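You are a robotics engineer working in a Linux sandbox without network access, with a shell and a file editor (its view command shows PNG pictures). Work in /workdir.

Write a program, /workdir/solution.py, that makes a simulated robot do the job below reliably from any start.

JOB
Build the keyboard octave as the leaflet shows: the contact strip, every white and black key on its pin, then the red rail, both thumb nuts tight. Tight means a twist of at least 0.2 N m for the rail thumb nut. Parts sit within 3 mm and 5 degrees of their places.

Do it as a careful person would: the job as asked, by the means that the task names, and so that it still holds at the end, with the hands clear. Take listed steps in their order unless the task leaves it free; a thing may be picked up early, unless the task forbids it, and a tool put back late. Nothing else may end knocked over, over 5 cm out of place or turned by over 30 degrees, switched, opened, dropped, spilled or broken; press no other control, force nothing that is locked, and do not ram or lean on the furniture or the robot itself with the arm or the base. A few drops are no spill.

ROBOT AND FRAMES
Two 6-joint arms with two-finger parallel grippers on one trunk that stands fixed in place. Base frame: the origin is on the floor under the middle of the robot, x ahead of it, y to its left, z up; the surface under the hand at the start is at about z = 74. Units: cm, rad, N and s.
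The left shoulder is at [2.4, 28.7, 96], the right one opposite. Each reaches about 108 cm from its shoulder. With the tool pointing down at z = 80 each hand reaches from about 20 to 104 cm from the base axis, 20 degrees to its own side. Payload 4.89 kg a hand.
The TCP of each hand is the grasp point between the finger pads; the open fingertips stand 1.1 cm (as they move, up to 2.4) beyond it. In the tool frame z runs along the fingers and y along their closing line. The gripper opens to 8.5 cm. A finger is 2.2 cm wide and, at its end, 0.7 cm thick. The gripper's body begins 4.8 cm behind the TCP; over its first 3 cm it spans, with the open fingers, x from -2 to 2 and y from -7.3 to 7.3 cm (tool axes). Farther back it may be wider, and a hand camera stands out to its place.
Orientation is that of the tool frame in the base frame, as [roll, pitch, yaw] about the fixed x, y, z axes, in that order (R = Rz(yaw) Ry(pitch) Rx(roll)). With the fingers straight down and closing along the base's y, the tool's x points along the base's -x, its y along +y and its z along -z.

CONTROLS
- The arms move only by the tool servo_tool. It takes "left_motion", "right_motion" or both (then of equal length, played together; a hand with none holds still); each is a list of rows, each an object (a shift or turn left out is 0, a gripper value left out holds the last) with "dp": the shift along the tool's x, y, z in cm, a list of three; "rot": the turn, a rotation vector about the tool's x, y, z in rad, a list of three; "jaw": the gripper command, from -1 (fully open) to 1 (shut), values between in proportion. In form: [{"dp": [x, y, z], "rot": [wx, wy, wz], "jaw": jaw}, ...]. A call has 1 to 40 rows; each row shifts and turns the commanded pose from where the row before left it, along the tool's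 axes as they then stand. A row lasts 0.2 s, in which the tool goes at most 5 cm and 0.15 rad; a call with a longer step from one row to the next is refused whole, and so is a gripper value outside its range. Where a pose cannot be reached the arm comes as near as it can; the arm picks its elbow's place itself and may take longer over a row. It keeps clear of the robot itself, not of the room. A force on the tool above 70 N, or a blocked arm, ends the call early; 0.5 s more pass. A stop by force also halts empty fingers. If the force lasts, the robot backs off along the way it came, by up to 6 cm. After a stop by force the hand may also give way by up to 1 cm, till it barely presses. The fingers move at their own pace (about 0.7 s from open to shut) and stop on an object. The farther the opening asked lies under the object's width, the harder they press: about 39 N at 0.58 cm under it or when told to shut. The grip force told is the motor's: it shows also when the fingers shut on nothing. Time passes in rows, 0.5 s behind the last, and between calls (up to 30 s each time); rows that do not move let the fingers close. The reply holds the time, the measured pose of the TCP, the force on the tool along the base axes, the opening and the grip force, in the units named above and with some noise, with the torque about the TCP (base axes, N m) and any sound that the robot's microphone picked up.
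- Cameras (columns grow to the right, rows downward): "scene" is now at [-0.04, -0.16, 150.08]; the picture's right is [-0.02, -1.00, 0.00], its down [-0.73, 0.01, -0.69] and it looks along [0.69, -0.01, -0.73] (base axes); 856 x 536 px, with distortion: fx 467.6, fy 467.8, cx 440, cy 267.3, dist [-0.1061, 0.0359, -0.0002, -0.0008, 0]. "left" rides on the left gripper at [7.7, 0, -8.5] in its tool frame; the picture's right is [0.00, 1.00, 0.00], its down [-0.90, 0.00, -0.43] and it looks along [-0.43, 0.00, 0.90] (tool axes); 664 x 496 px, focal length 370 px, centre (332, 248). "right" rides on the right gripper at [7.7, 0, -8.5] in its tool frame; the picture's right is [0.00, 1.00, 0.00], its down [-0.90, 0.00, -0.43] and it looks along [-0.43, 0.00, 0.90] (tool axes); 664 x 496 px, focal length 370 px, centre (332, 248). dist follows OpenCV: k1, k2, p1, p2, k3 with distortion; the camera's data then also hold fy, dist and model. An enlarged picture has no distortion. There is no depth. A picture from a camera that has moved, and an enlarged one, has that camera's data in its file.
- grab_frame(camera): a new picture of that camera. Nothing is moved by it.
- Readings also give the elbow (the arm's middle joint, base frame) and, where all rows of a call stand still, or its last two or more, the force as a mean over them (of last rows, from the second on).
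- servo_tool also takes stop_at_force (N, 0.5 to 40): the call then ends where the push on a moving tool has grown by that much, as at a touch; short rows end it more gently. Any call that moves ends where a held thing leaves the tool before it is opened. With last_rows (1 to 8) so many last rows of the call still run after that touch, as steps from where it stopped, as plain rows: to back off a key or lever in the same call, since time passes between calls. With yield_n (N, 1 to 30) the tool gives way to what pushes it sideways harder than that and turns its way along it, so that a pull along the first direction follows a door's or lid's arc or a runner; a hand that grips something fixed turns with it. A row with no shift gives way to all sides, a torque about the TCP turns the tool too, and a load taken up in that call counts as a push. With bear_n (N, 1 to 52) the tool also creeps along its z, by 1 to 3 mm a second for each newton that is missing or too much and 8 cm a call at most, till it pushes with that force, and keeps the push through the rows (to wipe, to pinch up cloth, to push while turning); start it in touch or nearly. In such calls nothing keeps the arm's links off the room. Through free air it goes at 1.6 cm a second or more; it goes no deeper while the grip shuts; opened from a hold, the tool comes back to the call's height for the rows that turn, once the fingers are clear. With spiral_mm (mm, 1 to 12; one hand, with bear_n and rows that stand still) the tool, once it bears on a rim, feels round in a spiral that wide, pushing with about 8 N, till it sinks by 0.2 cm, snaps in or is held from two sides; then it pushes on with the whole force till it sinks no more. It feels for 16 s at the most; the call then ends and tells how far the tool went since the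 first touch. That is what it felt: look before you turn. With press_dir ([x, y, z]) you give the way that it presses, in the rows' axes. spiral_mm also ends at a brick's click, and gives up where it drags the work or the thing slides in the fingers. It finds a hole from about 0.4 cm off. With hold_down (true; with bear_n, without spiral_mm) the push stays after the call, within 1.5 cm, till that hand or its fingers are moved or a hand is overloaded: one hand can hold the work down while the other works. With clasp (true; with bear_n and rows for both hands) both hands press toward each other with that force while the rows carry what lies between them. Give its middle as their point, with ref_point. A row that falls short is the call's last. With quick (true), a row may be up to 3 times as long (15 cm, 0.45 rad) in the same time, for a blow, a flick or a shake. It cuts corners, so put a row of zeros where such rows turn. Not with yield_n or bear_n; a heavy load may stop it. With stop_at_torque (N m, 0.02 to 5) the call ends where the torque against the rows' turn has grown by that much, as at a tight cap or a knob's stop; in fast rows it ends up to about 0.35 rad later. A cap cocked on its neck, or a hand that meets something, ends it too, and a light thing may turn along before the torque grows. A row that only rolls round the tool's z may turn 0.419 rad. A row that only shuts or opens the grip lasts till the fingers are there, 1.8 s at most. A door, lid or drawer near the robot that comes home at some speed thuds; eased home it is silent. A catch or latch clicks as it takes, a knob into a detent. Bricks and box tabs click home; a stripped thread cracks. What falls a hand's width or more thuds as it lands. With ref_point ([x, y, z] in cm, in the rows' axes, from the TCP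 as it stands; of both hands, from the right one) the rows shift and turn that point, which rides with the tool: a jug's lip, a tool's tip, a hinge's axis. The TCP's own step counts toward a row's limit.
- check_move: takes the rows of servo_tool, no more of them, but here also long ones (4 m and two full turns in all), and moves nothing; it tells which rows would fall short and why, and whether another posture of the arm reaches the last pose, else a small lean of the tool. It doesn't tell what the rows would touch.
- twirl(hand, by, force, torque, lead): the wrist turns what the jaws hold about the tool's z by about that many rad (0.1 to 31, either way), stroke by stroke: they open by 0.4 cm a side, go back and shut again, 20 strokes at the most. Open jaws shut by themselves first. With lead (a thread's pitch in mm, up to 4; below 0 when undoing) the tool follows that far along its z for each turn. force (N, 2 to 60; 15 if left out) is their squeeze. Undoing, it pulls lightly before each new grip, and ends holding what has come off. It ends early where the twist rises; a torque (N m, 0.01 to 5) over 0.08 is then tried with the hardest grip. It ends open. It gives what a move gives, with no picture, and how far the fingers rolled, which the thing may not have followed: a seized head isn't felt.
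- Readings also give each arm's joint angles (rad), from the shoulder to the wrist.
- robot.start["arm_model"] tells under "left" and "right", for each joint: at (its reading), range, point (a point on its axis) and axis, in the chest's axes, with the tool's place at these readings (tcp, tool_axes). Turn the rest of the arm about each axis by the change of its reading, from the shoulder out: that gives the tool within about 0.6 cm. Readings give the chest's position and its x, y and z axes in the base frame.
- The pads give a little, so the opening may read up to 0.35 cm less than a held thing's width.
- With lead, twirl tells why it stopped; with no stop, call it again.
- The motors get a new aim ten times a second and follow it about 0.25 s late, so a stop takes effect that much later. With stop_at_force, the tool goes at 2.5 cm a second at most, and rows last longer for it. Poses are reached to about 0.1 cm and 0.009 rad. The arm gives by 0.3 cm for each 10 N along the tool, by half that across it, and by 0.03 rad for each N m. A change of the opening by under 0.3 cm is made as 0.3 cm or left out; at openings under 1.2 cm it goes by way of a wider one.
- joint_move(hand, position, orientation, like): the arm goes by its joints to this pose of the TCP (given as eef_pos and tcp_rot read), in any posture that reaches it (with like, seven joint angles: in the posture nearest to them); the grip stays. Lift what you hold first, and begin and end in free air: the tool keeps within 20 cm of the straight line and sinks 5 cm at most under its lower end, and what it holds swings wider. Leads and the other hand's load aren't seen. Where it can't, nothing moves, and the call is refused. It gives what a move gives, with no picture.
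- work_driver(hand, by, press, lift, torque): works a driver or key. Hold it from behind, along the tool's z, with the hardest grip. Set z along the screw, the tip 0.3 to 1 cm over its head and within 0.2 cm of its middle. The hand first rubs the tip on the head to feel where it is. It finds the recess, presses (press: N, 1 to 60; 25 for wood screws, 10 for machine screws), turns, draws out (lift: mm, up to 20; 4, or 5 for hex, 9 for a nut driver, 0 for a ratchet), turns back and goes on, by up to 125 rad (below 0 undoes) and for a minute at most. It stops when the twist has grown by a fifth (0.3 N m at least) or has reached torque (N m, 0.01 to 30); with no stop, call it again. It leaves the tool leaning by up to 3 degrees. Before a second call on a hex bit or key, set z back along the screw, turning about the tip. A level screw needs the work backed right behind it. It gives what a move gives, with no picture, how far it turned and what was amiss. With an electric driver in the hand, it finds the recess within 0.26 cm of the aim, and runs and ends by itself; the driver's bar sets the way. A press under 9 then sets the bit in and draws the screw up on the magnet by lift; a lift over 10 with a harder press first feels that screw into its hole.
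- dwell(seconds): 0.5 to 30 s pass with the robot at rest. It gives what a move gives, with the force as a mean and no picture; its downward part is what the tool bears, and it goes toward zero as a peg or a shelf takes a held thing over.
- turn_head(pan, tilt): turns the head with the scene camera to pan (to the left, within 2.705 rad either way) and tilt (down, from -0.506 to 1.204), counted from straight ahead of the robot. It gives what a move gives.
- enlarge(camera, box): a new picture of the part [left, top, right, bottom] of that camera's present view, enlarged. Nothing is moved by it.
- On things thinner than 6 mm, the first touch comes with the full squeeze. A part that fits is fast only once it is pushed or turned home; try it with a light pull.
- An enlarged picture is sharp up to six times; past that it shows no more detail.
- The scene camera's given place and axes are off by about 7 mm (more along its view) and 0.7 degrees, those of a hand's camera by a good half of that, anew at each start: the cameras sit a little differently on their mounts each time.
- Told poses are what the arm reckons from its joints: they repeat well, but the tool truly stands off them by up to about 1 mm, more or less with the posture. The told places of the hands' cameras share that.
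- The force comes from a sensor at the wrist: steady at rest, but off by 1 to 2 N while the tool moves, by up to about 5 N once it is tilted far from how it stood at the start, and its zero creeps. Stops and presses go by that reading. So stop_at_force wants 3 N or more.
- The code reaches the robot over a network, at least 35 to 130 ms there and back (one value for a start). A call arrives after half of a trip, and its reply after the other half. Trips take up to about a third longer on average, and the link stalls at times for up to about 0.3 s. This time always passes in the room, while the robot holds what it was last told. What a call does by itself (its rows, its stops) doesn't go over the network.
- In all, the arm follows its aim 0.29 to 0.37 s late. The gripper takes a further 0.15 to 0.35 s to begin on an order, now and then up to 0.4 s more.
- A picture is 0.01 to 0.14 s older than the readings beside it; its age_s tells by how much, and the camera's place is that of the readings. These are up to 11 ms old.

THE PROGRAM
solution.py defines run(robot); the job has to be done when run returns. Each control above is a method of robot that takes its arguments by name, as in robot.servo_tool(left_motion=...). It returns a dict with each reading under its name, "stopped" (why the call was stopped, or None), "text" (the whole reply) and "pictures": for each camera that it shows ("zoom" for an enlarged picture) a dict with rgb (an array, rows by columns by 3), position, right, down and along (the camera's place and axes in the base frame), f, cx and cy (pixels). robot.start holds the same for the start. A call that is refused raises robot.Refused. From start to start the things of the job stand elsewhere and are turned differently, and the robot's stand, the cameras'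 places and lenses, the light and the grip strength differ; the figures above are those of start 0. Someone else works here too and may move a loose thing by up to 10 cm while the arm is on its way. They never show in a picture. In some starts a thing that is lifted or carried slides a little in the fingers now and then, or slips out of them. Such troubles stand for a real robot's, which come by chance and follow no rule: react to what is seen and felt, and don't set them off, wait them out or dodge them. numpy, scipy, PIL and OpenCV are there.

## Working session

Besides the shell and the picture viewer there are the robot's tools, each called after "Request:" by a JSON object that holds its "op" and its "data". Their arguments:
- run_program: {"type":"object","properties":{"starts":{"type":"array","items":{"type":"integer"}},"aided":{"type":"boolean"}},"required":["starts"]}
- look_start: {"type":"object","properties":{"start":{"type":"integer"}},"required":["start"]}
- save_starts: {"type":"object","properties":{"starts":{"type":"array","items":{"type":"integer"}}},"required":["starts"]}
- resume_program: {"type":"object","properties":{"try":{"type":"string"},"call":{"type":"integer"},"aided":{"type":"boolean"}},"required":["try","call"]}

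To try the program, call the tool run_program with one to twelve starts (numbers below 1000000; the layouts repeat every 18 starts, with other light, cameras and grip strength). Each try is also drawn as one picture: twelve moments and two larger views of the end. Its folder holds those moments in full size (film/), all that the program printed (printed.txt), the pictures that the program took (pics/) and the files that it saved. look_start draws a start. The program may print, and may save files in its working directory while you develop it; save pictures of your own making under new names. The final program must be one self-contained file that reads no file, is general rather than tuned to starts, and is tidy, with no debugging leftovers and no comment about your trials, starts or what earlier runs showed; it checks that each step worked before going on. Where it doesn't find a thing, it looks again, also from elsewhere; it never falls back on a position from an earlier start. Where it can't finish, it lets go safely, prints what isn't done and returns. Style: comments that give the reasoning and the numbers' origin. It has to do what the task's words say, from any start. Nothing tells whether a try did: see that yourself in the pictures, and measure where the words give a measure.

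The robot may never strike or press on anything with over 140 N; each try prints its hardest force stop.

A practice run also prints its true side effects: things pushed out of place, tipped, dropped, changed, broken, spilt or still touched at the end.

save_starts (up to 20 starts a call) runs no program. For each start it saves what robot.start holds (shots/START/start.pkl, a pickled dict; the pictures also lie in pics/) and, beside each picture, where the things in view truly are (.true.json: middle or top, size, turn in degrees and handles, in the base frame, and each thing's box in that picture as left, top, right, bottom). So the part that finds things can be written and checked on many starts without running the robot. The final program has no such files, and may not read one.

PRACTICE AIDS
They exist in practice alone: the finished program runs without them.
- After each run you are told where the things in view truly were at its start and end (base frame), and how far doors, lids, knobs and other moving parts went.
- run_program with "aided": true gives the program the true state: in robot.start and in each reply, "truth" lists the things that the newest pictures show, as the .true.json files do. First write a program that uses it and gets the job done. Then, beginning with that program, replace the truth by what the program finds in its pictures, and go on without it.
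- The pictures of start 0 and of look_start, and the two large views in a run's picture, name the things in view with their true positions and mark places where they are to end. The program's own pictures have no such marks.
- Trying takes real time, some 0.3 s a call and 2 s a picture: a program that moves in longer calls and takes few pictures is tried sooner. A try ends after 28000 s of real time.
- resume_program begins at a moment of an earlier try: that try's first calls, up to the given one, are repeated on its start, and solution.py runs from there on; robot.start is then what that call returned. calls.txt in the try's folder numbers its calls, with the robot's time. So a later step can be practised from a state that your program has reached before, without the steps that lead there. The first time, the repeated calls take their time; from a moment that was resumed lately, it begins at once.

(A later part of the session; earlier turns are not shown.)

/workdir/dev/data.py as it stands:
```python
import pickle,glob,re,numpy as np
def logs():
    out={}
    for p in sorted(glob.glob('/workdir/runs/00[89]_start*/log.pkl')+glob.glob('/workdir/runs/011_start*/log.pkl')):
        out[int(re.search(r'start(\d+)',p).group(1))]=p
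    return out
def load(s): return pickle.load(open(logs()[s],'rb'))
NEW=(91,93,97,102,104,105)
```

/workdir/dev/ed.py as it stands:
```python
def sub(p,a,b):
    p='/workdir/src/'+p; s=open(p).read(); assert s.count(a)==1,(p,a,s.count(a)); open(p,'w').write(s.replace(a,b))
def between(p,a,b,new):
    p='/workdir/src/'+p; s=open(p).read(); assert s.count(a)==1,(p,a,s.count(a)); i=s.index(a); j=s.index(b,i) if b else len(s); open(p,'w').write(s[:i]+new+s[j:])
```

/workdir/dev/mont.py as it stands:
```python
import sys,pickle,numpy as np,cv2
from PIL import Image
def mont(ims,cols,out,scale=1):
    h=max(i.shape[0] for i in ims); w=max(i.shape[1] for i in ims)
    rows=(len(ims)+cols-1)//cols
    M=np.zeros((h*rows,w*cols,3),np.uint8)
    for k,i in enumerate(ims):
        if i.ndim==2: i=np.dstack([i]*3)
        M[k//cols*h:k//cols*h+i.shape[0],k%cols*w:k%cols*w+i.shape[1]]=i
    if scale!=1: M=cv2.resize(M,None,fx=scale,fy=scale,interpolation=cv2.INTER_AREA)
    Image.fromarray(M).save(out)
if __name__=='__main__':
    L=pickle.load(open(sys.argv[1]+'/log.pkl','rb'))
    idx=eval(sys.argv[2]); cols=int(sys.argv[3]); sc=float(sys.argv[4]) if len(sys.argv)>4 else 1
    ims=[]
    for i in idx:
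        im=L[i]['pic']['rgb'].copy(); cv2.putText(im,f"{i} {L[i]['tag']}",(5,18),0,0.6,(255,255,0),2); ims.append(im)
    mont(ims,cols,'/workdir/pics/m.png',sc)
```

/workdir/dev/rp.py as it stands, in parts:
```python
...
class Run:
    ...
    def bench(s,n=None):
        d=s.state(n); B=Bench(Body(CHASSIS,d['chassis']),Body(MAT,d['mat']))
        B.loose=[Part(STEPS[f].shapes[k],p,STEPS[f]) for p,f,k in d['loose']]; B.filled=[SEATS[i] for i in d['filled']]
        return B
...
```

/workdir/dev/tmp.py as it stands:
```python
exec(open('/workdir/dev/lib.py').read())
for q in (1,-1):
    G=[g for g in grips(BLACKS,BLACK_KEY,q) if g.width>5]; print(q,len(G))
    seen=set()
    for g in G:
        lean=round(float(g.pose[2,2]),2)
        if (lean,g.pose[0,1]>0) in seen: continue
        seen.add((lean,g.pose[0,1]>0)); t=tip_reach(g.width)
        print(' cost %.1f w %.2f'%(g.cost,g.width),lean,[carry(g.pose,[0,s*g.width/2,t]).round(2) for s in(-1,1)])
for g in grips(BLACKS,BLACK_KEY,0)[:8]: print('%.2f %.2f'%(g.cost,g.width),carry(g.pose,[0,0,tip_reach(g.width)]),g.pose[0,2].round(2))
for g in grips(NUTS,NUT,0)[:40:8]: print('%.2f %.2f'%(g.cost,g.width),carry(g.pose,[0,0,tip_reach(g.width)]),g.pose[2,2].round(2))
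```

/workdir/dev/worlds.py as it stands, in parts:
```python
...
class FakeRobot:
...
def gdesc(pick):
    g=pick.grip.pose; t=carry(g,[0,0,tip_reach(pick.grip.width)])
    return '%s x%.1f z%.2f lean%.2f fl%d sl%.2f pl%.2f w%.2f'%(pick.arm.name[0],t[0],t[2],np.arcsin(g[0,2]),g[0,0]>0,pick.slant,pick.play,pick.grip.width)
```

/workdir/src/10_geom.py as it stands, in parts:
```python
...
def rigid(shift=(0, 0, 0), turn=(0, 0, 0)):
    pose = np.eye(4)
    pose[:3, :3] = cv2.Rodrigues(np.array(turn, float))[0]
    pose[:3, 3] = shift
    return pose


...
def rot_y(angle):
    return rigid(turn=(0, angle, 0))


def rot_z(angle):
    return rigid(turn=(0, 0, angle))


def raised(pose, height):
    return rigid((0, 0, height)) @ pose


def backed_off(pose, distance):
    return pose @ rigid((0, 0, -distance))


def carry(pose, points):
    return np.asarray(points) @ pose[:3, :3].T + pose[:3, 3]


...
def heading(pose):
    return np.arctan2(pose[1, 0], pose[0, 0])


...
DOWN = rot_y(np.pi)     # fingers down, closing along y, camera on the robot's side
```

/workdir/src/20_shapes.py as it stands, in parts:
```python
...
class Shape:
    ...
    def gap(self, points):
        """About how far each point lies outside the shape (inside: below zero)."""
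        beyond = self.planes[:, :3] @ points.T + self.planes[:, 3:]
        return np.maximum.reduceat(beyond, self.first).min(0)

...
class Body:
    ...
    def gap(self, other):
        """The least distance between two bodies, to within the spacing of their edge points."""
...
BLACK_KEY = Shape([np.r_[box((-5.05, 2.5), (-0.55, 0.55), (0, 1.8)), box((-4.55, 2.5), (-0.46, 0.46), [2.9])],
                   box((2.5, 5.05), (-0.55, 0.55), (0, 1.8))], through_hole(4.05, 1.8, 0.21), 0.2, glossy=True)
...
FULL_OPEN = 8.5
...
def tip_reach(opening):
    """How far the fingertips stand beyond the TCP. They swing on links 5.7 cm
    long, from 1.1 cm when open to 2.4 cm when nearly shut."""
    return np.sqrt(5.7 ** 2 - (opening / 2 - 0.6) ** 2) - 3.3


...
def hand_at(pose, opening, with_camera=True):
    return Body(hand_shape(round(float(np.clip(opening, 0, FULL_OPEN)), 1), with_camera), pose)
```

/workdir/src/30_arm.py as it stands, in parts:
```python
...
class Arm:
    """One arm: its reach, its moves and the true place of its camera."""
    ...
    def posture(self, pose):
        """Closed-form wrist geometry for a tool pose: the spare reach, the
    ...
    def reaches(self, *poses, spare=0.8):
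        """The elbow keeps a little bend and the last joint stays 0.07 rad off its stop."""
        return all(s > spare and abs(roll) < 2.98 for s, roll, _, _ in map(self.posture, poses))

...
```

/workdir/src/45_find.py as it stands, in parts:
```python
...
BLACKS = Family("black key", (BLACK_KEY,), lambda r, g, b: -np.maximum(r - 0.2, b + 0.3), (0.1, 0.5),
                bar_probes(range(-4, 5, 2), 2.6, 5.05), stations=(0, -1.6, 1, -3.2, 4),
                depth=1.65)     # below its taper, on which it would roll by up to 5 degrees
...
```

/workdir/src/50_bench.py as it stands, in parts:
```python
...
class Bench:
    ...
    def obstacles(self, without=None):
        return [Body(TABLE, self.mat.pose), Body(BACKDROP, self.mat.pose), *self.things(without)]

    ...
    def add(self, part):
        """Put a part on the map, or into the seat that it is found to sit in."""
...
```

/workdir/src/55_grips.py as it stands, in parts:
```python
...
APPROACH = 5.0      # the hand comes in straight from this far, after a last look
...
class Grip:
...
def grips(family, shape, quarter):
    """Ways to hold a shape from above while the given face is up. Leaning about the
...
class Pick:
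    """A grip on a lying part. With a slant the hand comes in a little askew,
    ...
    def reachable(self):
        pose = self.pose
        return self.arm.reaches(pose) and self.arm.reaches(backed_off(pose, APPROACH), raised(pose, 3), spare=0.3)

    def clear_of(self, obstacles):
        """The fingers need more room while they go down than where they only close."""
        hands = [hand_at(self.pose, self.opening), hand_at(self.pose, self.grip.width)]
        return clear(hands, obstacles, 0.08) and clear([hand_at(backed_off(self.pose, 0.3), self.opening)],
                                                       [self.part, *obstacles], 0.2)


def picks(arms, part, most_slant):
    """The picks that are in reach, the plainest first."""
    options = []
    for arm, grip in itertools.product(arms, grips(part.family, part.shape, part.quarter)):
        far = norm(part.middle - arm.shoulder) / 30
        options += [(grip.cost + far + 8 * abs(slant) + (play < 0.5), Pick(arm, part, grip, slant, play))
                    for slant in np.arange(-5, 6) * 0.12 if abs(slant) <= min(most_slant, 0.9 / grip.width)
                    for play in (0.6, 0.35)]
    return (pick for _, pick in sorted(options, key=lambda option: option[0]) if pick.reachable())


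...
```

```bash
cd /workdir; export OMP_NUM_THREADS=1; cat > /tmp/e2.py <<'E'
exec(open('/workdir/dev/ed.py').read())
between('55_grips.py',"    aims = [(rigid((station","    return sorted(found, key=lambda grip","""    aims = [(rigid((station, 0, 0)) @ rot_z(spin), 0, 0.3 * rank) for rank, station in enumerate(family.stations)
            for spin in np.arange(0, 6.2, 2 * np.pi / max(family.symmetry, 2))]
    if family is BLACKS and quarter % 2:
        # Close behind the board no finger fits beside such a key, but its raised part (7.55 long) fits the
        # jaws lengthwise: a little askew, so that one pad passes its tail and the other its sloping front.
        aims += [(rigid((-1.2, -quarter * out, 0)) @ rot_z(spin - quarter * 0.12), 7.65, 3 + out)
                 for out in np.arange(0.8, 2.4, 0.1) for spin in (np.pi / 2, -np.pi / 2)]
    found = []
    for (aim, narrowest, cost), lean, deeper in itertools.product(aims, np.arange(-5, 6) * 0.15,
                                                                  [0] if quarter else (0, 0.2, -0.15)):
        tool = aim @ rot_y(lean) @ DOWN
        x, y, z = carry(inv(tool), points).T
        if (abs(x) < 0.9).any():
            tip = z[abs(x) < 1.1].min() + (family.depth + deeper) / np.cos(lean)
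            if quarter:     # the pads' lower corners stay above what the key lies on
                tip = min(tip, (points[:, 2].max() - 0.15 - 1.1 * abs(np.sin(lean))) / np.cos(lean))
            # The width has to be the same if the pads land 0.2 farther either way.
            sure, maybe = (y[(abs(x) < half) & (z < tip - 0.1)] for half in (0.9, 1.3))
            if len(sure) and max(narrowest, np.ptp(maybe) - 0.25) < np.ptp(sure) < FULL_OPEN - 0.65:
                width = np.ptp(sure)
                pose = inv(lying) @ tool @ rigid((0, sure.min() + width / 2, tip - tip_reach(width)))
                found.append(Grip(pose, width, quarter, cost + 3 * abs(lean) + 6 * lean ** 2 + 4 * abs(deeper)))
""")
E
python /tmp/e2.py; python dev/tmp.py | head -26; (python dev/t_plan.py "(3,14,2,0,1,8)" > /tmp/p1.txt 2>&1 &  python dev/t_plan.py "(15,11,5,10)" > /tmp/p2.txt 2>&1; wait); cat /tmp/p1.txt /tmp/p2.txt | cut -c1-220
```

```text
1 50
 cost 4.2 w 7.68 -0.0 [array([ 2.48, -0.4 ,  3.09]), array([-5.15, -0.4 ,  2.17])]
 cost 4.2 w 7.68 0.0 [array([-5.15, -0.4 ,  2.17]), array([ 2.48, -0.4 ,  3.09])]
 cost 4.8 w 7.67 -0.15 [array([ 2.48, -0.24,  3.06]), array([-5.13, -0.24,  2.14])]
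 cost 4.8 w 7.67 -0.15 [array([-5.13, -0.24,  2.14]), array([ 2.48, -0.24,  3.06])]
 cost 4.9 w 7.68 0.15 [array([ 2.46, -0.24,  3.23]), array([-5.17, -0.24,  2.31])]
 cost 4.9 w 7.68 0.15 [array([-5.17, -0.24,  2.31]), array([ 2.46, -0.24,  3.23])]
 cost 5.5 w 7.68 -0.29 [array([ 2.49, -0.07,  2.97]), array([-5.13, -0.07,  2.05])]
 cost 5.5 w 7.68 -0.29 [array([-5.13, -0.07,  2.05]), array([ 2.49, -0.07,  2.97])]
 cost 5.9 w 7.67 0.29 [array([ 2.44, -0.07,  3.41]), array([-5.18, -0.07,  2.49])]
 cost 5.9 w 7.67 0.29 [array([-5.18, -0.07,  2.49]), array([ 2.44, -0.07,  3.41])]
 cost 6.4 w 7.71 -0.43 [array([2.52, 0.08, 2.74]), array([-5.13,  0.08,  1.81])]
 cost 6.4 w 7.71 -0.43 [array([-5.13,  0.08,  1.81]), array([2.52, 0.08, 2.74])]
 cost 7.2 w 7.68 0.43 [array([2.43, 0.08, 3.45]), array([-5.19,  0.08,  2.53])]
 cost 7.2 w 7.68 0.43 [array([-5.19,  0.08,  2.53]), array([2.43, 0.08, 3.45])]
 cost 8.9 w 7.67 0.56 [array([2.41, 0.22, 3.63]), array([-5.2 ,  0.22,  2.72])]
 cost 8.9 w 7.67 0.56 [array([-5.2 ,  0.22,  2.72]), array([2.41, 0.22, 3.63])]
 cost 10.8 w 7.67 0.68 [array([2.4 , 0.35, 3.76]), array([-5.22,  0.35,  2.84])]
 cost 10.8 w 7.67 0.68 [array([-5.22,  0.35,  2.84]), array([2.4 , 0.35, 3.76])]
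-1 50
 cost 4.2 w 7.68 0.0 [array([2.48, 0.4 , 3.09]), array([-5.15,  0.4 ,  2.17])]
 cost 4.2 w 7.68 -0.0 [array([-5.15,  0.4 ,  2.17]), array([2.48, 0.4 , 3.09])]
 cost 4.8 w 7.67 -0.15 [array([2.48, 0.24, 3.06]), array([-5.13,  0.24,  2.14])]
 cost 4.8 w 7.67 -0.15 [array([-5.13,  0.24,  2.14]), array([2.48, 0.24, 3.06])]
 cost 4.9 w 7.68 0.15 [array([2.46, 0.24, 3.23]), array([-5.17,  0.24,  2.31])]
 cost 4.9 w 7.68 0.15 [array([-5.17,  0.24,  2.31]), array([2.46, 0.24, 3.23])]
== layout 3 [81.  4.]
   RESTAGE [ 98. -23.] -1.7 r x-1.4 z2.95 lean-0.04 fl1 sl0.00 pl0.60 w7.67 [ 69. -13.] 0.0 2s
   HANDOVER [ 69. -12.] r x-1.6 z1.45 lean0.00 fl0 sl0.00 pl0.60 w2.90 | l x4.0 z0.15 lean0.00 fl0 sl0.00 pl0.60 w1.10 [ 69. -14.] (array([ 69., -12.]), np.float64(0.0)) 29s
   HANDOVER [ 88. -41.] r x-1.6 z1.45 lean0.00 fl0 sl0.00 pl0.60 w2.90 | l x4.0 z0.15 lean0.00 fl0 sl0.00 pl0.60 w1.10 [ 69. -14.] (array([ 69., -12.]), np.float64(0.0)) 28s
   left thumb nut [ 69. -30.] l x0.0 z0.49 lean0.30 fl0 sl0.00 pl0.60 w2.48 drop0.0 0s
   total 71s
== layout 14 [86. -1.]
   RESTAGE [103. -30.] 2.7 r x0.1 z1.70 lean-0.45 fl0 sl0.00 pl0.60 w1.10 [ 74. -17.] 0.0 2s
   STUCK black key [(array([103.1,  -9.2,  74.6]), np.float64(1.43), 1)] 1s
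   rail [96. 24.] l x-0.2 z0.73 lean0.60 fl0 sl0.00 pl0.60 w2.20 drop0.0 1s
   strokes right 0.15 2.6
   left thumb nut [ 74. -36.] r x0.0 z0.56 lean0.45 fl0 sl0.00 pl0.60 w2.48 drop0.0 0s
   strokes left 0.15 2.4
   total 12s
== layout 2 [81.  4.]
   RESTAGE [ 90. -39.] -2.0 r x0.0 z1.45 lean0.00 fl0 sl0.00 pl0.60 w2.90 [ 69. -11.] 0.0 2s
   HANDOVER [ 69. -12.] l x-1.6 z1.45 lean0.00 fl0 sl0.00 pl0.60 w2.90 | r x4.0 z0.15 lean0.00 fl0 sl0.00 pl0.60 w1.10 [ 69. -12.] (array([ 69., -12.]), np.float64(0.0)) 12s
   left thumb nut [ 69. -30.] l x0.0 z0.49 lean0.30 fl0 sl0.00 pl0.60 w2.48 drop0.0 0s
   total 21s
== layout 0 [81. -1.]
   left thumb nut [ 69. -36.] r x0.0 z0.49 lean0.30 fl0 sl0.00 pl0.60 w2.48 drop0.0 0s
   total 6s
== layout 1 [81. 14.]
   HANDOVER [58.  5.] l x1.0 z0.90 lean0.00 fl0 sl0.00 pl0.60 w1.80 | r x-5.0 z1.05 lean0.00 fl0 sl0.00 pl0.60 w2.23 [71. -8.] (array([71., -8.]), np.float64(0.0)) 2s
   black key D sharp [ 77. -28.] r x-1.6 z1.55 lean0.30 fl0 sl0.00 pl0.60 w1.10 drop0.7 1s
   RESTAGE [92. -4.] -2.4 r x-0.0 z1.40 lean-0.15 fl0 sl0.00 pl0.60 w1.10 [69. -2.] 0.0 1s
   total 17s
== layout 8 [86. -6.]
   contact strip [90. 20.] l x0.0 z0.22 lean0.30 fl0 sl0.00 pl0.60 w2.00 drop0.2 0s
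   black key A sharp [ 98. -15.] r x-0.3 z1.87 lean0.60 fl0 sl0.12 pl0.60 w1.10 drop0.7 1s
   rail [96. 20.] l x-0.4 z0.86 lean0.75 fl0 sl0.00 pl0.60 w2.20 drop0.0 1s
   left thumb nut [ 74. -40.] r x0.0 z0.49 lean0.30 fl0 sl0.00 pl0.60 w2.48 drop0.0 0s
   strokes left 0.3 2.2
   total 6s
== layout 15 [81.  9.]
   RESTAGE [97. 38.] -1.4 l x0.9 z1.35 lean0.30 fl0 sl-0.48 pl0.60 w1.66 [71. -5.] 0.0 1s
   black key F sharp [ 97. -28.] r x-1.6 z1.41 lean0.15 fl0 sl0.12 pl0.60 w1.10 drop1.1 1s
   RESTAGE [98. -5.] -1.6 r x-1.4 z2.99 lean-0.05 fl1 sl0.00 pl0.60 w7.68 [69. -8.] 0.0 1s
   HANDOVER [69. -7.] r x-1.6 z1.45 lean0.00 fl0 sl0.00 pl0.60 w2.90 | l x4.0 z0.15 lean0.00 fl0 sl0.00 pl0.60 w1.10 [71. -9.] (array([69., -7.]), np.float64(0.0)) 37s
   total 53s
== layout 11 [81.  4.]
   RESTAGE [ 98. -34.] 0.8 r x-1.4 z2.77 lean-0.02 fl1 sl0.00 pl0.60 w7.68 [ 69. -11.] 0.0 1s
   HANDOVER [ 69. -12.] l x-1.6 z1.45 lean0.00 fl0 sl0.00 pl0.60 w2.90 | r x4.0 z0.15 lean0.00 fl0 sl0.00 pl0.60 w1.10 [ 69. -12.] (array([ 69., -12.]), np.float64(0.0)) 13s
   left thumb nut [ 69. -30.] l x0.0 z0.49 lean0.30 fl0 sl0.00 pl0.60 w2.48 drop0.0 0s
   total 23s
== layout 5 [86.  9.]
   black key A sharp [ 94. -18.] r x0.0 z1.41 lean0.15 fl0 sl0.12 pl0.60 w1.10 drop0.7 1s
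   RESTAGE [98. -9.] -3.1 r x0.0 z1.56 lean-0.30 fl1 sl0.00 pl0.60 w1.10 [74. -7.] 0.0 2s
   RESTAGE [104. -21.] -1.4 r x0.0 z1.25 lean0.00 fl0 sl-0.36 pl0.60 w1.10 [74. -7.] 0.0 2s
   RESTAGE [ 87. -32.] 3.0 r x-0.0 z1.25 lean-0.00 fl1 sl0.00 pl0.60 w1.10 [74. -7.] 0.0 1s
   rail [96. 34.] l x-0.0 z0.46 lean0.30 fl0 sl0.00 pl0.60 w2.20 drop0.5 0s
   right thumb nut [ 81. -26.] r x0.0 z0.49 lean0.30 fl0 sl0.00 pl0.60 w2.48 drop0.0 0s
   strokes right 0.3 1.8
   left thumb nut [ 74. -26.] l x0.0 z0.49 lean0.30 fl0 sl0.00 pl0.60 w2.48 drop0.0 0s
   total 16s
== layout 10 [86. -1.]
   black key A sharp [101. -14.] r x-0.0 z1.55 lean0.30 fl0 sl0.12 pl0.60 w1.10 drop0.7 0s
   rail [96. 24.] l x-0.2 z0.73 lean0.60 fl0 sl0.00 pl0.60 w2.20 drop0.0 1s
   strokes right 0.15 2.6
   left thumb nut [ 74. -36.] r x0.0 z0.56 lean0.45 fl0 sl0.00 pl0.60 w2.48 drop0.0 0s
   strokes left 0.15 2.4
   total 5s
```

```bash
cd /workdir; export OMP_NUM_THREADS=1; cat > /tmp/e2.py <<'E'
exec(open('/workdir/dev/ed.py').read())
sub('55_grips.py',"""    for (aim, narrowest, cost), lean, deeper in itertools.product(aims, np.arange(-5, 6) * 0.15,
                                                                  [0] if quarter else (0, 0.2, -0.15)):""",
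"""    for (aim, narrowest, cost), lean, deeper in itertools.product(aims, np.arange(-6, 7) * 0.15,
                                                                  [0] if quarter else (0, 0.2, -0.15)):""")
sub('55_grips.py',"for out in np.arange(0.8, 2.4, 0.1)","for out in np.arange(0.8, 2.8, 0.05)")
E
python /tmp/e2.py; cat > dev/tmp.py <<'E'
exec(open('/workdir/dev/lib.py').read()); exec(open('/workdir/dev/worlds.py').read())
R=Run('016_start14'); arms=[Arm(FakeRobot(14),n) for n in ('left','right')]
for n in (415,431,447):
    B=R.bench(n); p=[p for p in B.loose if p.quarter][0]; ob=B.obstacles(p); P=list(picks(arms,p,.6)); print(n,p.middle,np.degrees(heading(p.pose)),len(P))
    for k in [k for k in P if k.clear_of(ob)][:3]: print('  ',gdesc(k),np.degrees(np.arccos(-k.pose[2,2])).round(),arms[1].posture(k.pose)[:2])
E
python dev/tmp.py
```

```text
415 [103.154  -9.013  74.506] 82.97261526638273 48
431 [103.523 -10.674  74.477] 79.16480960319774 72
447 [103.845 -11.381  74.477] 73.63184588649165 100
```

```bash
cd /workdir; export OMP_NUM_THREADS=1; cat >> dev/tmp.py <<'E'
    names={id(o):n for o,n in zip(ob,['table','backdrop','board','chassis']+['x']*30)}
    for k in P[::8]:
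        H=[hand_at(k.pose,k.opening),hand_at(k.pose,k.grip.width),hand_at(backed_off(k.pose,.3),k.opening)]
        print('  ',gdesc(k),np.degrees(np.arccos(-k.pose[2,2])).round(),[(names[id(o)],round(float(min(h.gap(o) for h in H)),2)) for o in ob if min(h.gap(o) for h in H)<.3],round(H[2].gap(p),2))
E
python dev/tmp.py | head -24
```

```text
415 [103.154  -9.013  74.506] 82.97261526638273 48
   r x-3.2 z1.45 lean0.45 fl0 sl0.24 pl0.60 w2.90 29.0 [('table', -0.29), ('board', -0.52)] 0.45
   r x-1.8 z1.45 lean0.60 fl0 sl0.24 pl0.35 w2.90 37.0 [('table', -0.25), ('board', -0.52)] 0.19
   r x0.7 z1.45 lean0.75 fl0 sl0.24 pl0.60 w2.90 45.0 [('table', -0.2), ('board', -0.51)] 0.37
   r x0.7 z1.45 lean0.75 fl0 sl0.24 pl0.35 w2.90 45.0 [('table', -0.2), ('board', -0.51)] 0.15
   r x0.4 z1.45 lean0.90 fl0 sl0.24 pl0.60 w2.90 53.0 [('table', -1.08), ('board', -0.94)] 0.32
   r x0.4 z1.45 lean0.90 fl0 sl0.24 pl0.35 w2.90 53.0 [('table', -1.08), ('board', -0.94)] 0.1
431 [103.523 -10.674  74.477] 79.16480960319774 72
   r x-1.6 z1.45 lean0.45 fl0 sl0.24 pl0.60 w2.90 29.0 [('table', -0.32), ('board', -0.52)] 0.44
   r x-1.8 z1.45 lean0.60 fl0 sl0.24 pl0.60 w2.90 37.0 [('table', -0.28), ('board', -0.52)] 0.41
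   r x-0.2 z1.45 lean0.60 fl0 sl0.24 pl0.35 w2.90 37.0 [('table', -0.28), ('board', -0.52)] 0.21
   r x-0.3 z1.45 lean0.75 fl0 sl0.24 pl0.60 w2.90 45.0 [('table', -0.23), ('board', -0.51), ('x', -0.5)] 0.37
   r x-3.5 z1.45 lean0.75 fl0 sl0.24 pl0.60 w2.90 45.0 [('table', -0.23), ('board', -0.51), ('x', -1.46)] 0.48
   r x-1.9 z1.45 lean0.75 fl0 sl0.24 pl0.35 w2.90 45.0 [('table', -0.23), ('board', -0.51), ('x', -1.23)] 0.16
   r x-0.6 z1.45 lean0.90 fl0 sl0.24 pl0.60 w2.90 53.0 [('table', -1.1), ('board', -0.52), ('x', -0.97)] 0.32
   r x-3.8 z1.45 lean0.90 fl0 sl0.24 pl0.60 w2.90 53.0 [('table', -1.11), ('board', -0.52), ('x', -1.37)] 0.49
   r x0.4 z1.45 lean0.90 fl0 sl0.24 pl0.35 w2.90 53.0 [('table', -1.1), ('board', -0.52), ('x', -0.03)] 0.1
447 [103.845 -11.381  74.477] 73.63184588649165 100
   r x-1.6 z1.45 lean0.45 fl0 sl0.24 pl0.60 w2.90 29.0 [('table', -0.32), ('board', -0.52)] 0.44
   r x-0.2 z1.45 lean0.60 fl0 sl0.24 pl0.60 w2.90 37.0 [('table', -0.28), ('board', -0.5)] 0.4
   r x-0.3 z1.45 lean0.75 fl0 sl0.12 pl0.60 w2.90 43.0 [('table', -0.04), ('board', -0.45), ('x', -0.8)] 0.46
   r x-1.9 z1.45 lean0.75 fl0 sl0.12 pl0.60 w2.90 43.0 [('table', -0.04), ('board', -0.49), ('x', -1.39)] 0.46
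   r x-0.3 z1.45 lean0.75 fl0 sl0.24 pl0.60 w2.90 45.0 [('table', -0.23), ('board', -0.51), ('x', -0.61)] 0.37
   r x-1.9 z1.45 lean0.75 fl0 sl0.12 pl0.35 w2.90 43.0 [('table', -0.04), ('board', -0.49), ('x', -1.39)] 0.23
```

```bash
cd /workdir; export OMP_NUM_THREADS=1; cat > dev/tmp.py <<'E'
exec(open('/workdir/dev/lib.py').read()); exec(open('/workdir/dev/worlds.py').read())
R=Run('016_start14'); arms=[Arm(FakeRobot(14),n) for n in ('left','right')]
for n in (415,447):
    B=R.bench(n); p=[p for p in B.loose if p.quarter][0]; ob=B.obstacles(p); print(n,p.middle,np.degrees(heading(p.pose)))
    names={id(o):n for o,n in zip(ob,['table','backdrop','board','chassis']+['x']*30)}; seen=set()
    for g in grips(BLACKS,BLACK_KEY,1):
        key=(round(g.pose[2,2],2),g.pose[0,1]>0)
        if g.width>5 and g.pose[2,2]>.5 and key not in seen:
            seen.add(key)
            for a in arms:
                k=Pick(a,p,g,0,.6); H=[hand_at(k.pose,k.opening),hand_at(k.pose,k.grip.width),hand_at(backed_off(k.pose,.3),k.opening)]
                print('  ',gdesc(k),np.degrees(np.arccos(-k.pose[2,2])).round(),np.round(a.posture(k.pose)[:2],2),[(names[id(o)],round(float(min(h.gap(o) for h in H)),2)) for o in ob if min(h.gap(o) for h in H)<.3],round(H[2].gap(p),2))
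E
python dev/tmp.py | head -40
```

```text
415 [103.154  -9.013  74.506] 82.97261526638273
   l x-1.4 z3.12 lean-0.07 fl0 sl0.00 pl0.60 w7.67 34.0 [-7.11  3.02] [('table', 0.19)] 0.22
   r x-1.4 z3.12 lean-0.07 fl0 sl0.00 pl0.60 w7.67 34.0 [-0.44 -2.73] [('table', 0.19)] 0.22
   l x-1.4 z3.12 lean-0.07 fl1 sl0.00 pl0.60 w7.67 34.0 [-7.11 -0.12] [('table', 0.19), ('chassis', -1.17), ('x', -1.36), ('x', -1.38), ('x', -0.01), ('x', -1.53), ('x', -0.86)] 0.22
   r x-1.4 z3.12 lean-0.07 fl1 sl0.00 pl0.60 w7.67 34.0 [-0.44  0.41] [('table', 0.19), ('chassis', -1.17), ('x', -1.36), ('x', -1.38), ('x', -0.01), ('x', -1.53), ('x', -0.86)] 0.22
   l x-1.4 z3.30 lean-0.08 fl0 sl0.00 pl0.60 w7.67 43.0 [-5.6   3.03] [('table', 0.19)] 0.24
   r x-1.4 z3.30 lean-0.08 fl0 sl0.00 pl0.60 w7.67 43.0 [ 0.73 -2.76] [('table', 0.19)] 0.24
   l x-1.4 z3.30 lean-0.08 fl1 sl0.00 pl0.60 w7.67 43.0 [-5.6  -0.11] [('table', 0.19), ('board', -0.29), ('chassis', -1.48), ('x', -0.06), ('x', -1.52), ('x', -1.49), ('x', -0.06), ('x', -1.51), ('x', -0.95)] 0.24
   r x-1.4 z3.30 lean-0.08 fl1 sl0.00 pl0.60 w7.67 43.0 [0.73 0.38] [('table', 0.19), ('board', -0.29), ('chassis', -1.48), ('x', -0.06), ('x', -1.52), ('x', -1.49), ('x', -0.06), ('x', -1.51), ('x', -0.95)] 0.24
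   l x-1.4 z3.54 lean-0.09 fl0 sl0.00 pl0.60 w7.66 52.0 [-4.89  3.05] [('table', 0.19), ('chassis', -0.4), ('x', -0.04), ('x', 0.17)] 0.23
   r x-1.4 z3.54 lean-0.09 fl0 sl0.00 pl0.60 w7.66 52.0 [ 1.11 -2.8 ] [('table', 0.19), ('chassis', -0.4), ('x', -0.04), ('x', 0.17)] 0.23
   l x-1.4 z3.54 lean-0.09 fl1 sl0.00 pl0.60 w7.66 52.0 [-4.89 -0.1 ] [('table', -1.05), ('board', -0.48), ('chassis', -1.3), ('x', -0.1), ('x', -1.31), ('x', -1.32), ('x', 0.08), ('x', -1.33), ('x', -0.89)] 0.23
   r x-1.4 z3.54 lean-0.09 fl1 sl0.00 pl0.60 w7.66 52.0 [1.11 0.34] [('table', -1.05), ('board', -0.48), ('chassis', -1.3), ('x', -0.1), ('x', -1.31), ('x', -1.32), ('x', 0.08), ('x', -1.33), ('x', -0.89)] 0.23
447 [103.845 -11.381  74.477] 73.63184588649165
   l x-1.4 z3.12 lean-0.07 fl0 sl0.00 pl0.60 w7.67 34.0 [-8.33 -3.13] [('table', 0.16)] 0.22
   r x-1.4 z3.12 lean-0.07 fl0 sl0.00 pl0.60 w7.67 34.0 [-1.16 -2.59] [('table', 0.16)] 0.22
   l x-1.4 z3.12 lean-0.07 fl1 sl0.00 pl0.60 w7.67 34.0 [-8.33  0.02] [('table', 0.16), ('chassis', -1.15), ('x', -1.22), ('x', -1.4), ('x', 0.21), ('x', -1.41), ('x', -0.54)] 0.22
   r x-1.4 z3.12 lean-0.07 fl1 sl0.00 pl0.60 w7.67 34.0 [-1.16  0.55] [('table', 0.16), ('chassis', -1.15), ('x', -1.22), ('x', -1.4), ('x', 0.21), ('x', -1.41), ('x', -0.54)] 0.22
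   l x-1.4 z3.30 lean-0.08 fl0 sl0.00 pl0.60 w7.67 43.0 [-6.74 -3.13] [('table', 0.16)] 0.24
   r x-1.4 z3.30 lean-0.08 fl0 sl0.00 pl0.60 w7.67 43.0 [-0.16 -2.62] [('table', 0.16)] 0.24
   l x-1.4 z3.30 lean-0.08 fl1 sl0.00 pl0.60 w7.67 43.0 [-6.74  0.01] [('table', 0.16), ('board', -0.32), ('chassis', -1.9), ('x', 0.25), ('x', -1.42), ('x', -1.49), ('x', 0.12), ('x', -1.5), ('x', -0.69)] 0.24
   r x-1.4 z3.30 lean-0.08 fl1 sl0.00 pl0.60 w7.67 43.0 [-0.16  0.52] [('table', 0.16), ('board', -0.32), ('chassis', -1.9), ('x', 0.25), ('x', -1.42), ('x', -1.49), ('x', 0.12), ('x', -1.5), ('x', -0.69)] 0.24
   l x-1.4 z3.54 lean-0.09 fl0 sl0.00 pl0.60 w7.66 52.0 [-5.95 -3.13] [('table', 0.16), ('chassis', -0.16)] 0.23
   r x-1.4 z3.54 lean-0.09 fl0 sl0.00 pl0.60 w7.66 52.0 [ 0.07 -2.68] [('table', 0.16), ('chassis', -0.16)] 0.23
   l x-1.4 z3.54 lean-0.09 fl1 sl0.00 pl0.60 w7.66 52.0 [-5.95  0.01] [('table', -1.08), ('board', -0.47), ('chassis', -1.3), ('x', -1.3), ('x', -1.3), ('x', -1.31), ('x', -0.56)] 0.23
   r x-1.4 z3.54 lean-0.09 fl1 sl0.00 pl0.60 w7.66 52.0 [0.07 0.46] [('table', -1.08), ('board', -0.47), ('chassis', -1.3), ('x', -1.3), ('x', -1.3), ('x', -1.31), ('x', -0.56)] 0.23
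```

```bash
cd /workdir; export OMP_NUM_THREADS=1; cat > /tmp/e2.py <<'E'
exec(open('/workdir/dev/ed.py').read())
between('55_grips.py',"        aims += [(rigid((-1.2,","    found = []","""        aims += [(rigid((-1.2, -quarter * out, 0)) @ rot_z(spin - quarter * askew), 7.55 + 0.8 * askew, 5 + out - 15 * askew)
                 for out in np.arange(0.8, 2.8, 0.05) for spin in (np.pi / 2, -np.pi / 2) for askew in (0.12, 0.07)]
""")
sub('55_grips.py',"""        pose = self.pose
        return self.arm.reaches(pose) and self.arm.reaches(backed_off(pose, APPROACH), raised(pose, 3), spare=0.3)
""","""        return self.arm.reaches(self.pose, backed_off(self.pose, APPROACH), raised(self.pose, 3), spare=0.3)
""")
sub('55_grips.py',"""    return (pick for _, pick in sorted(options, key=lambda option: option[0]) if pick.reachable())
""","""    ranked = [pick for _, pick in sorted(options, key=lambda option: option[0])]
    # A nearly straight elbow is less exact, so those picks come last.
    return (pick for roomy in (True, False) for pick in ranked
            if pick.arm.reaches(pick.pose) == roomy and pick.reachable())
""")
E
python /tmp/e2.py; cat > dev/tmp.py <<'E'
exec(open('/workdir/dev/lib.py').read()); exec(open('/workdir/dev/worlds.py').read())
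R=Run('016_start14'); arms=[Arm(FakeRobot(14),n) for n in ('left','right')]
for n in (415,431,447):
    B=R.bench(n); p=[p for p in B.loose if p.quarter][0]; ob=B.obstacles(p); P=list(picks(arms,p,.6)); print(n,p.middle,np.degrees(heading(p.pose)),len(P))
    for k in [k for k in P if k.clear_of(ob)][:3]: print('  ',gdesc(k),np.degrees(np.arccos(-k.pose[2,2])).round(),arms[1].posture(k.pose)[:2])
E
python dev/tmp.py
```

```text
415 [103.154  -9.013  74.506] 82.97261526638273 68
   r x-1.4 z3.30 lean-0.08 fl0 sl0.00 pl0.60 w7.67 43.0 (np.float64(0.7320223872461611), np.float64(-2.759776138287841))
   r x-1.4 z3.35 lean-0.08 fl0 sl0.00 pl0.60 w7.66 43.0 (np.float64(0.6908988786399846), np.float64(-2.759936621021049))
   r x-1.4 z3.40 lean-0.08 fl0 sl0.00 pl0.60 w7.66 43.0 (np.float64(0.6507096061890252), np.float64(-2.760158171170828))
431 [103.523 -10.674  74.477] 79.16480960319774 100
   r x-1.4 z3.30 lean-0.08 fl0 sl0.00 pl0.60 w7.67 43.0 (np.float64(0.5740164134610097), np.float64(-2.711856826075097))
   r x-1.4 z3.35 lean-0.08 fl0 sl0.00 pl0.60 w7.66 43.0 (np.float64(0.5342126443762965), np.float64(-2.7120449274172147))
   r x-1.4 z3.40 lean-0.08 fl0 sl0.00 pl0.60 w7.66 43.0 (np.float64(0.49570070155718327), np.float64(-2.7122951912705915))
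447 [103.845 -11.381  74.477] 73.63184588649165 116
```

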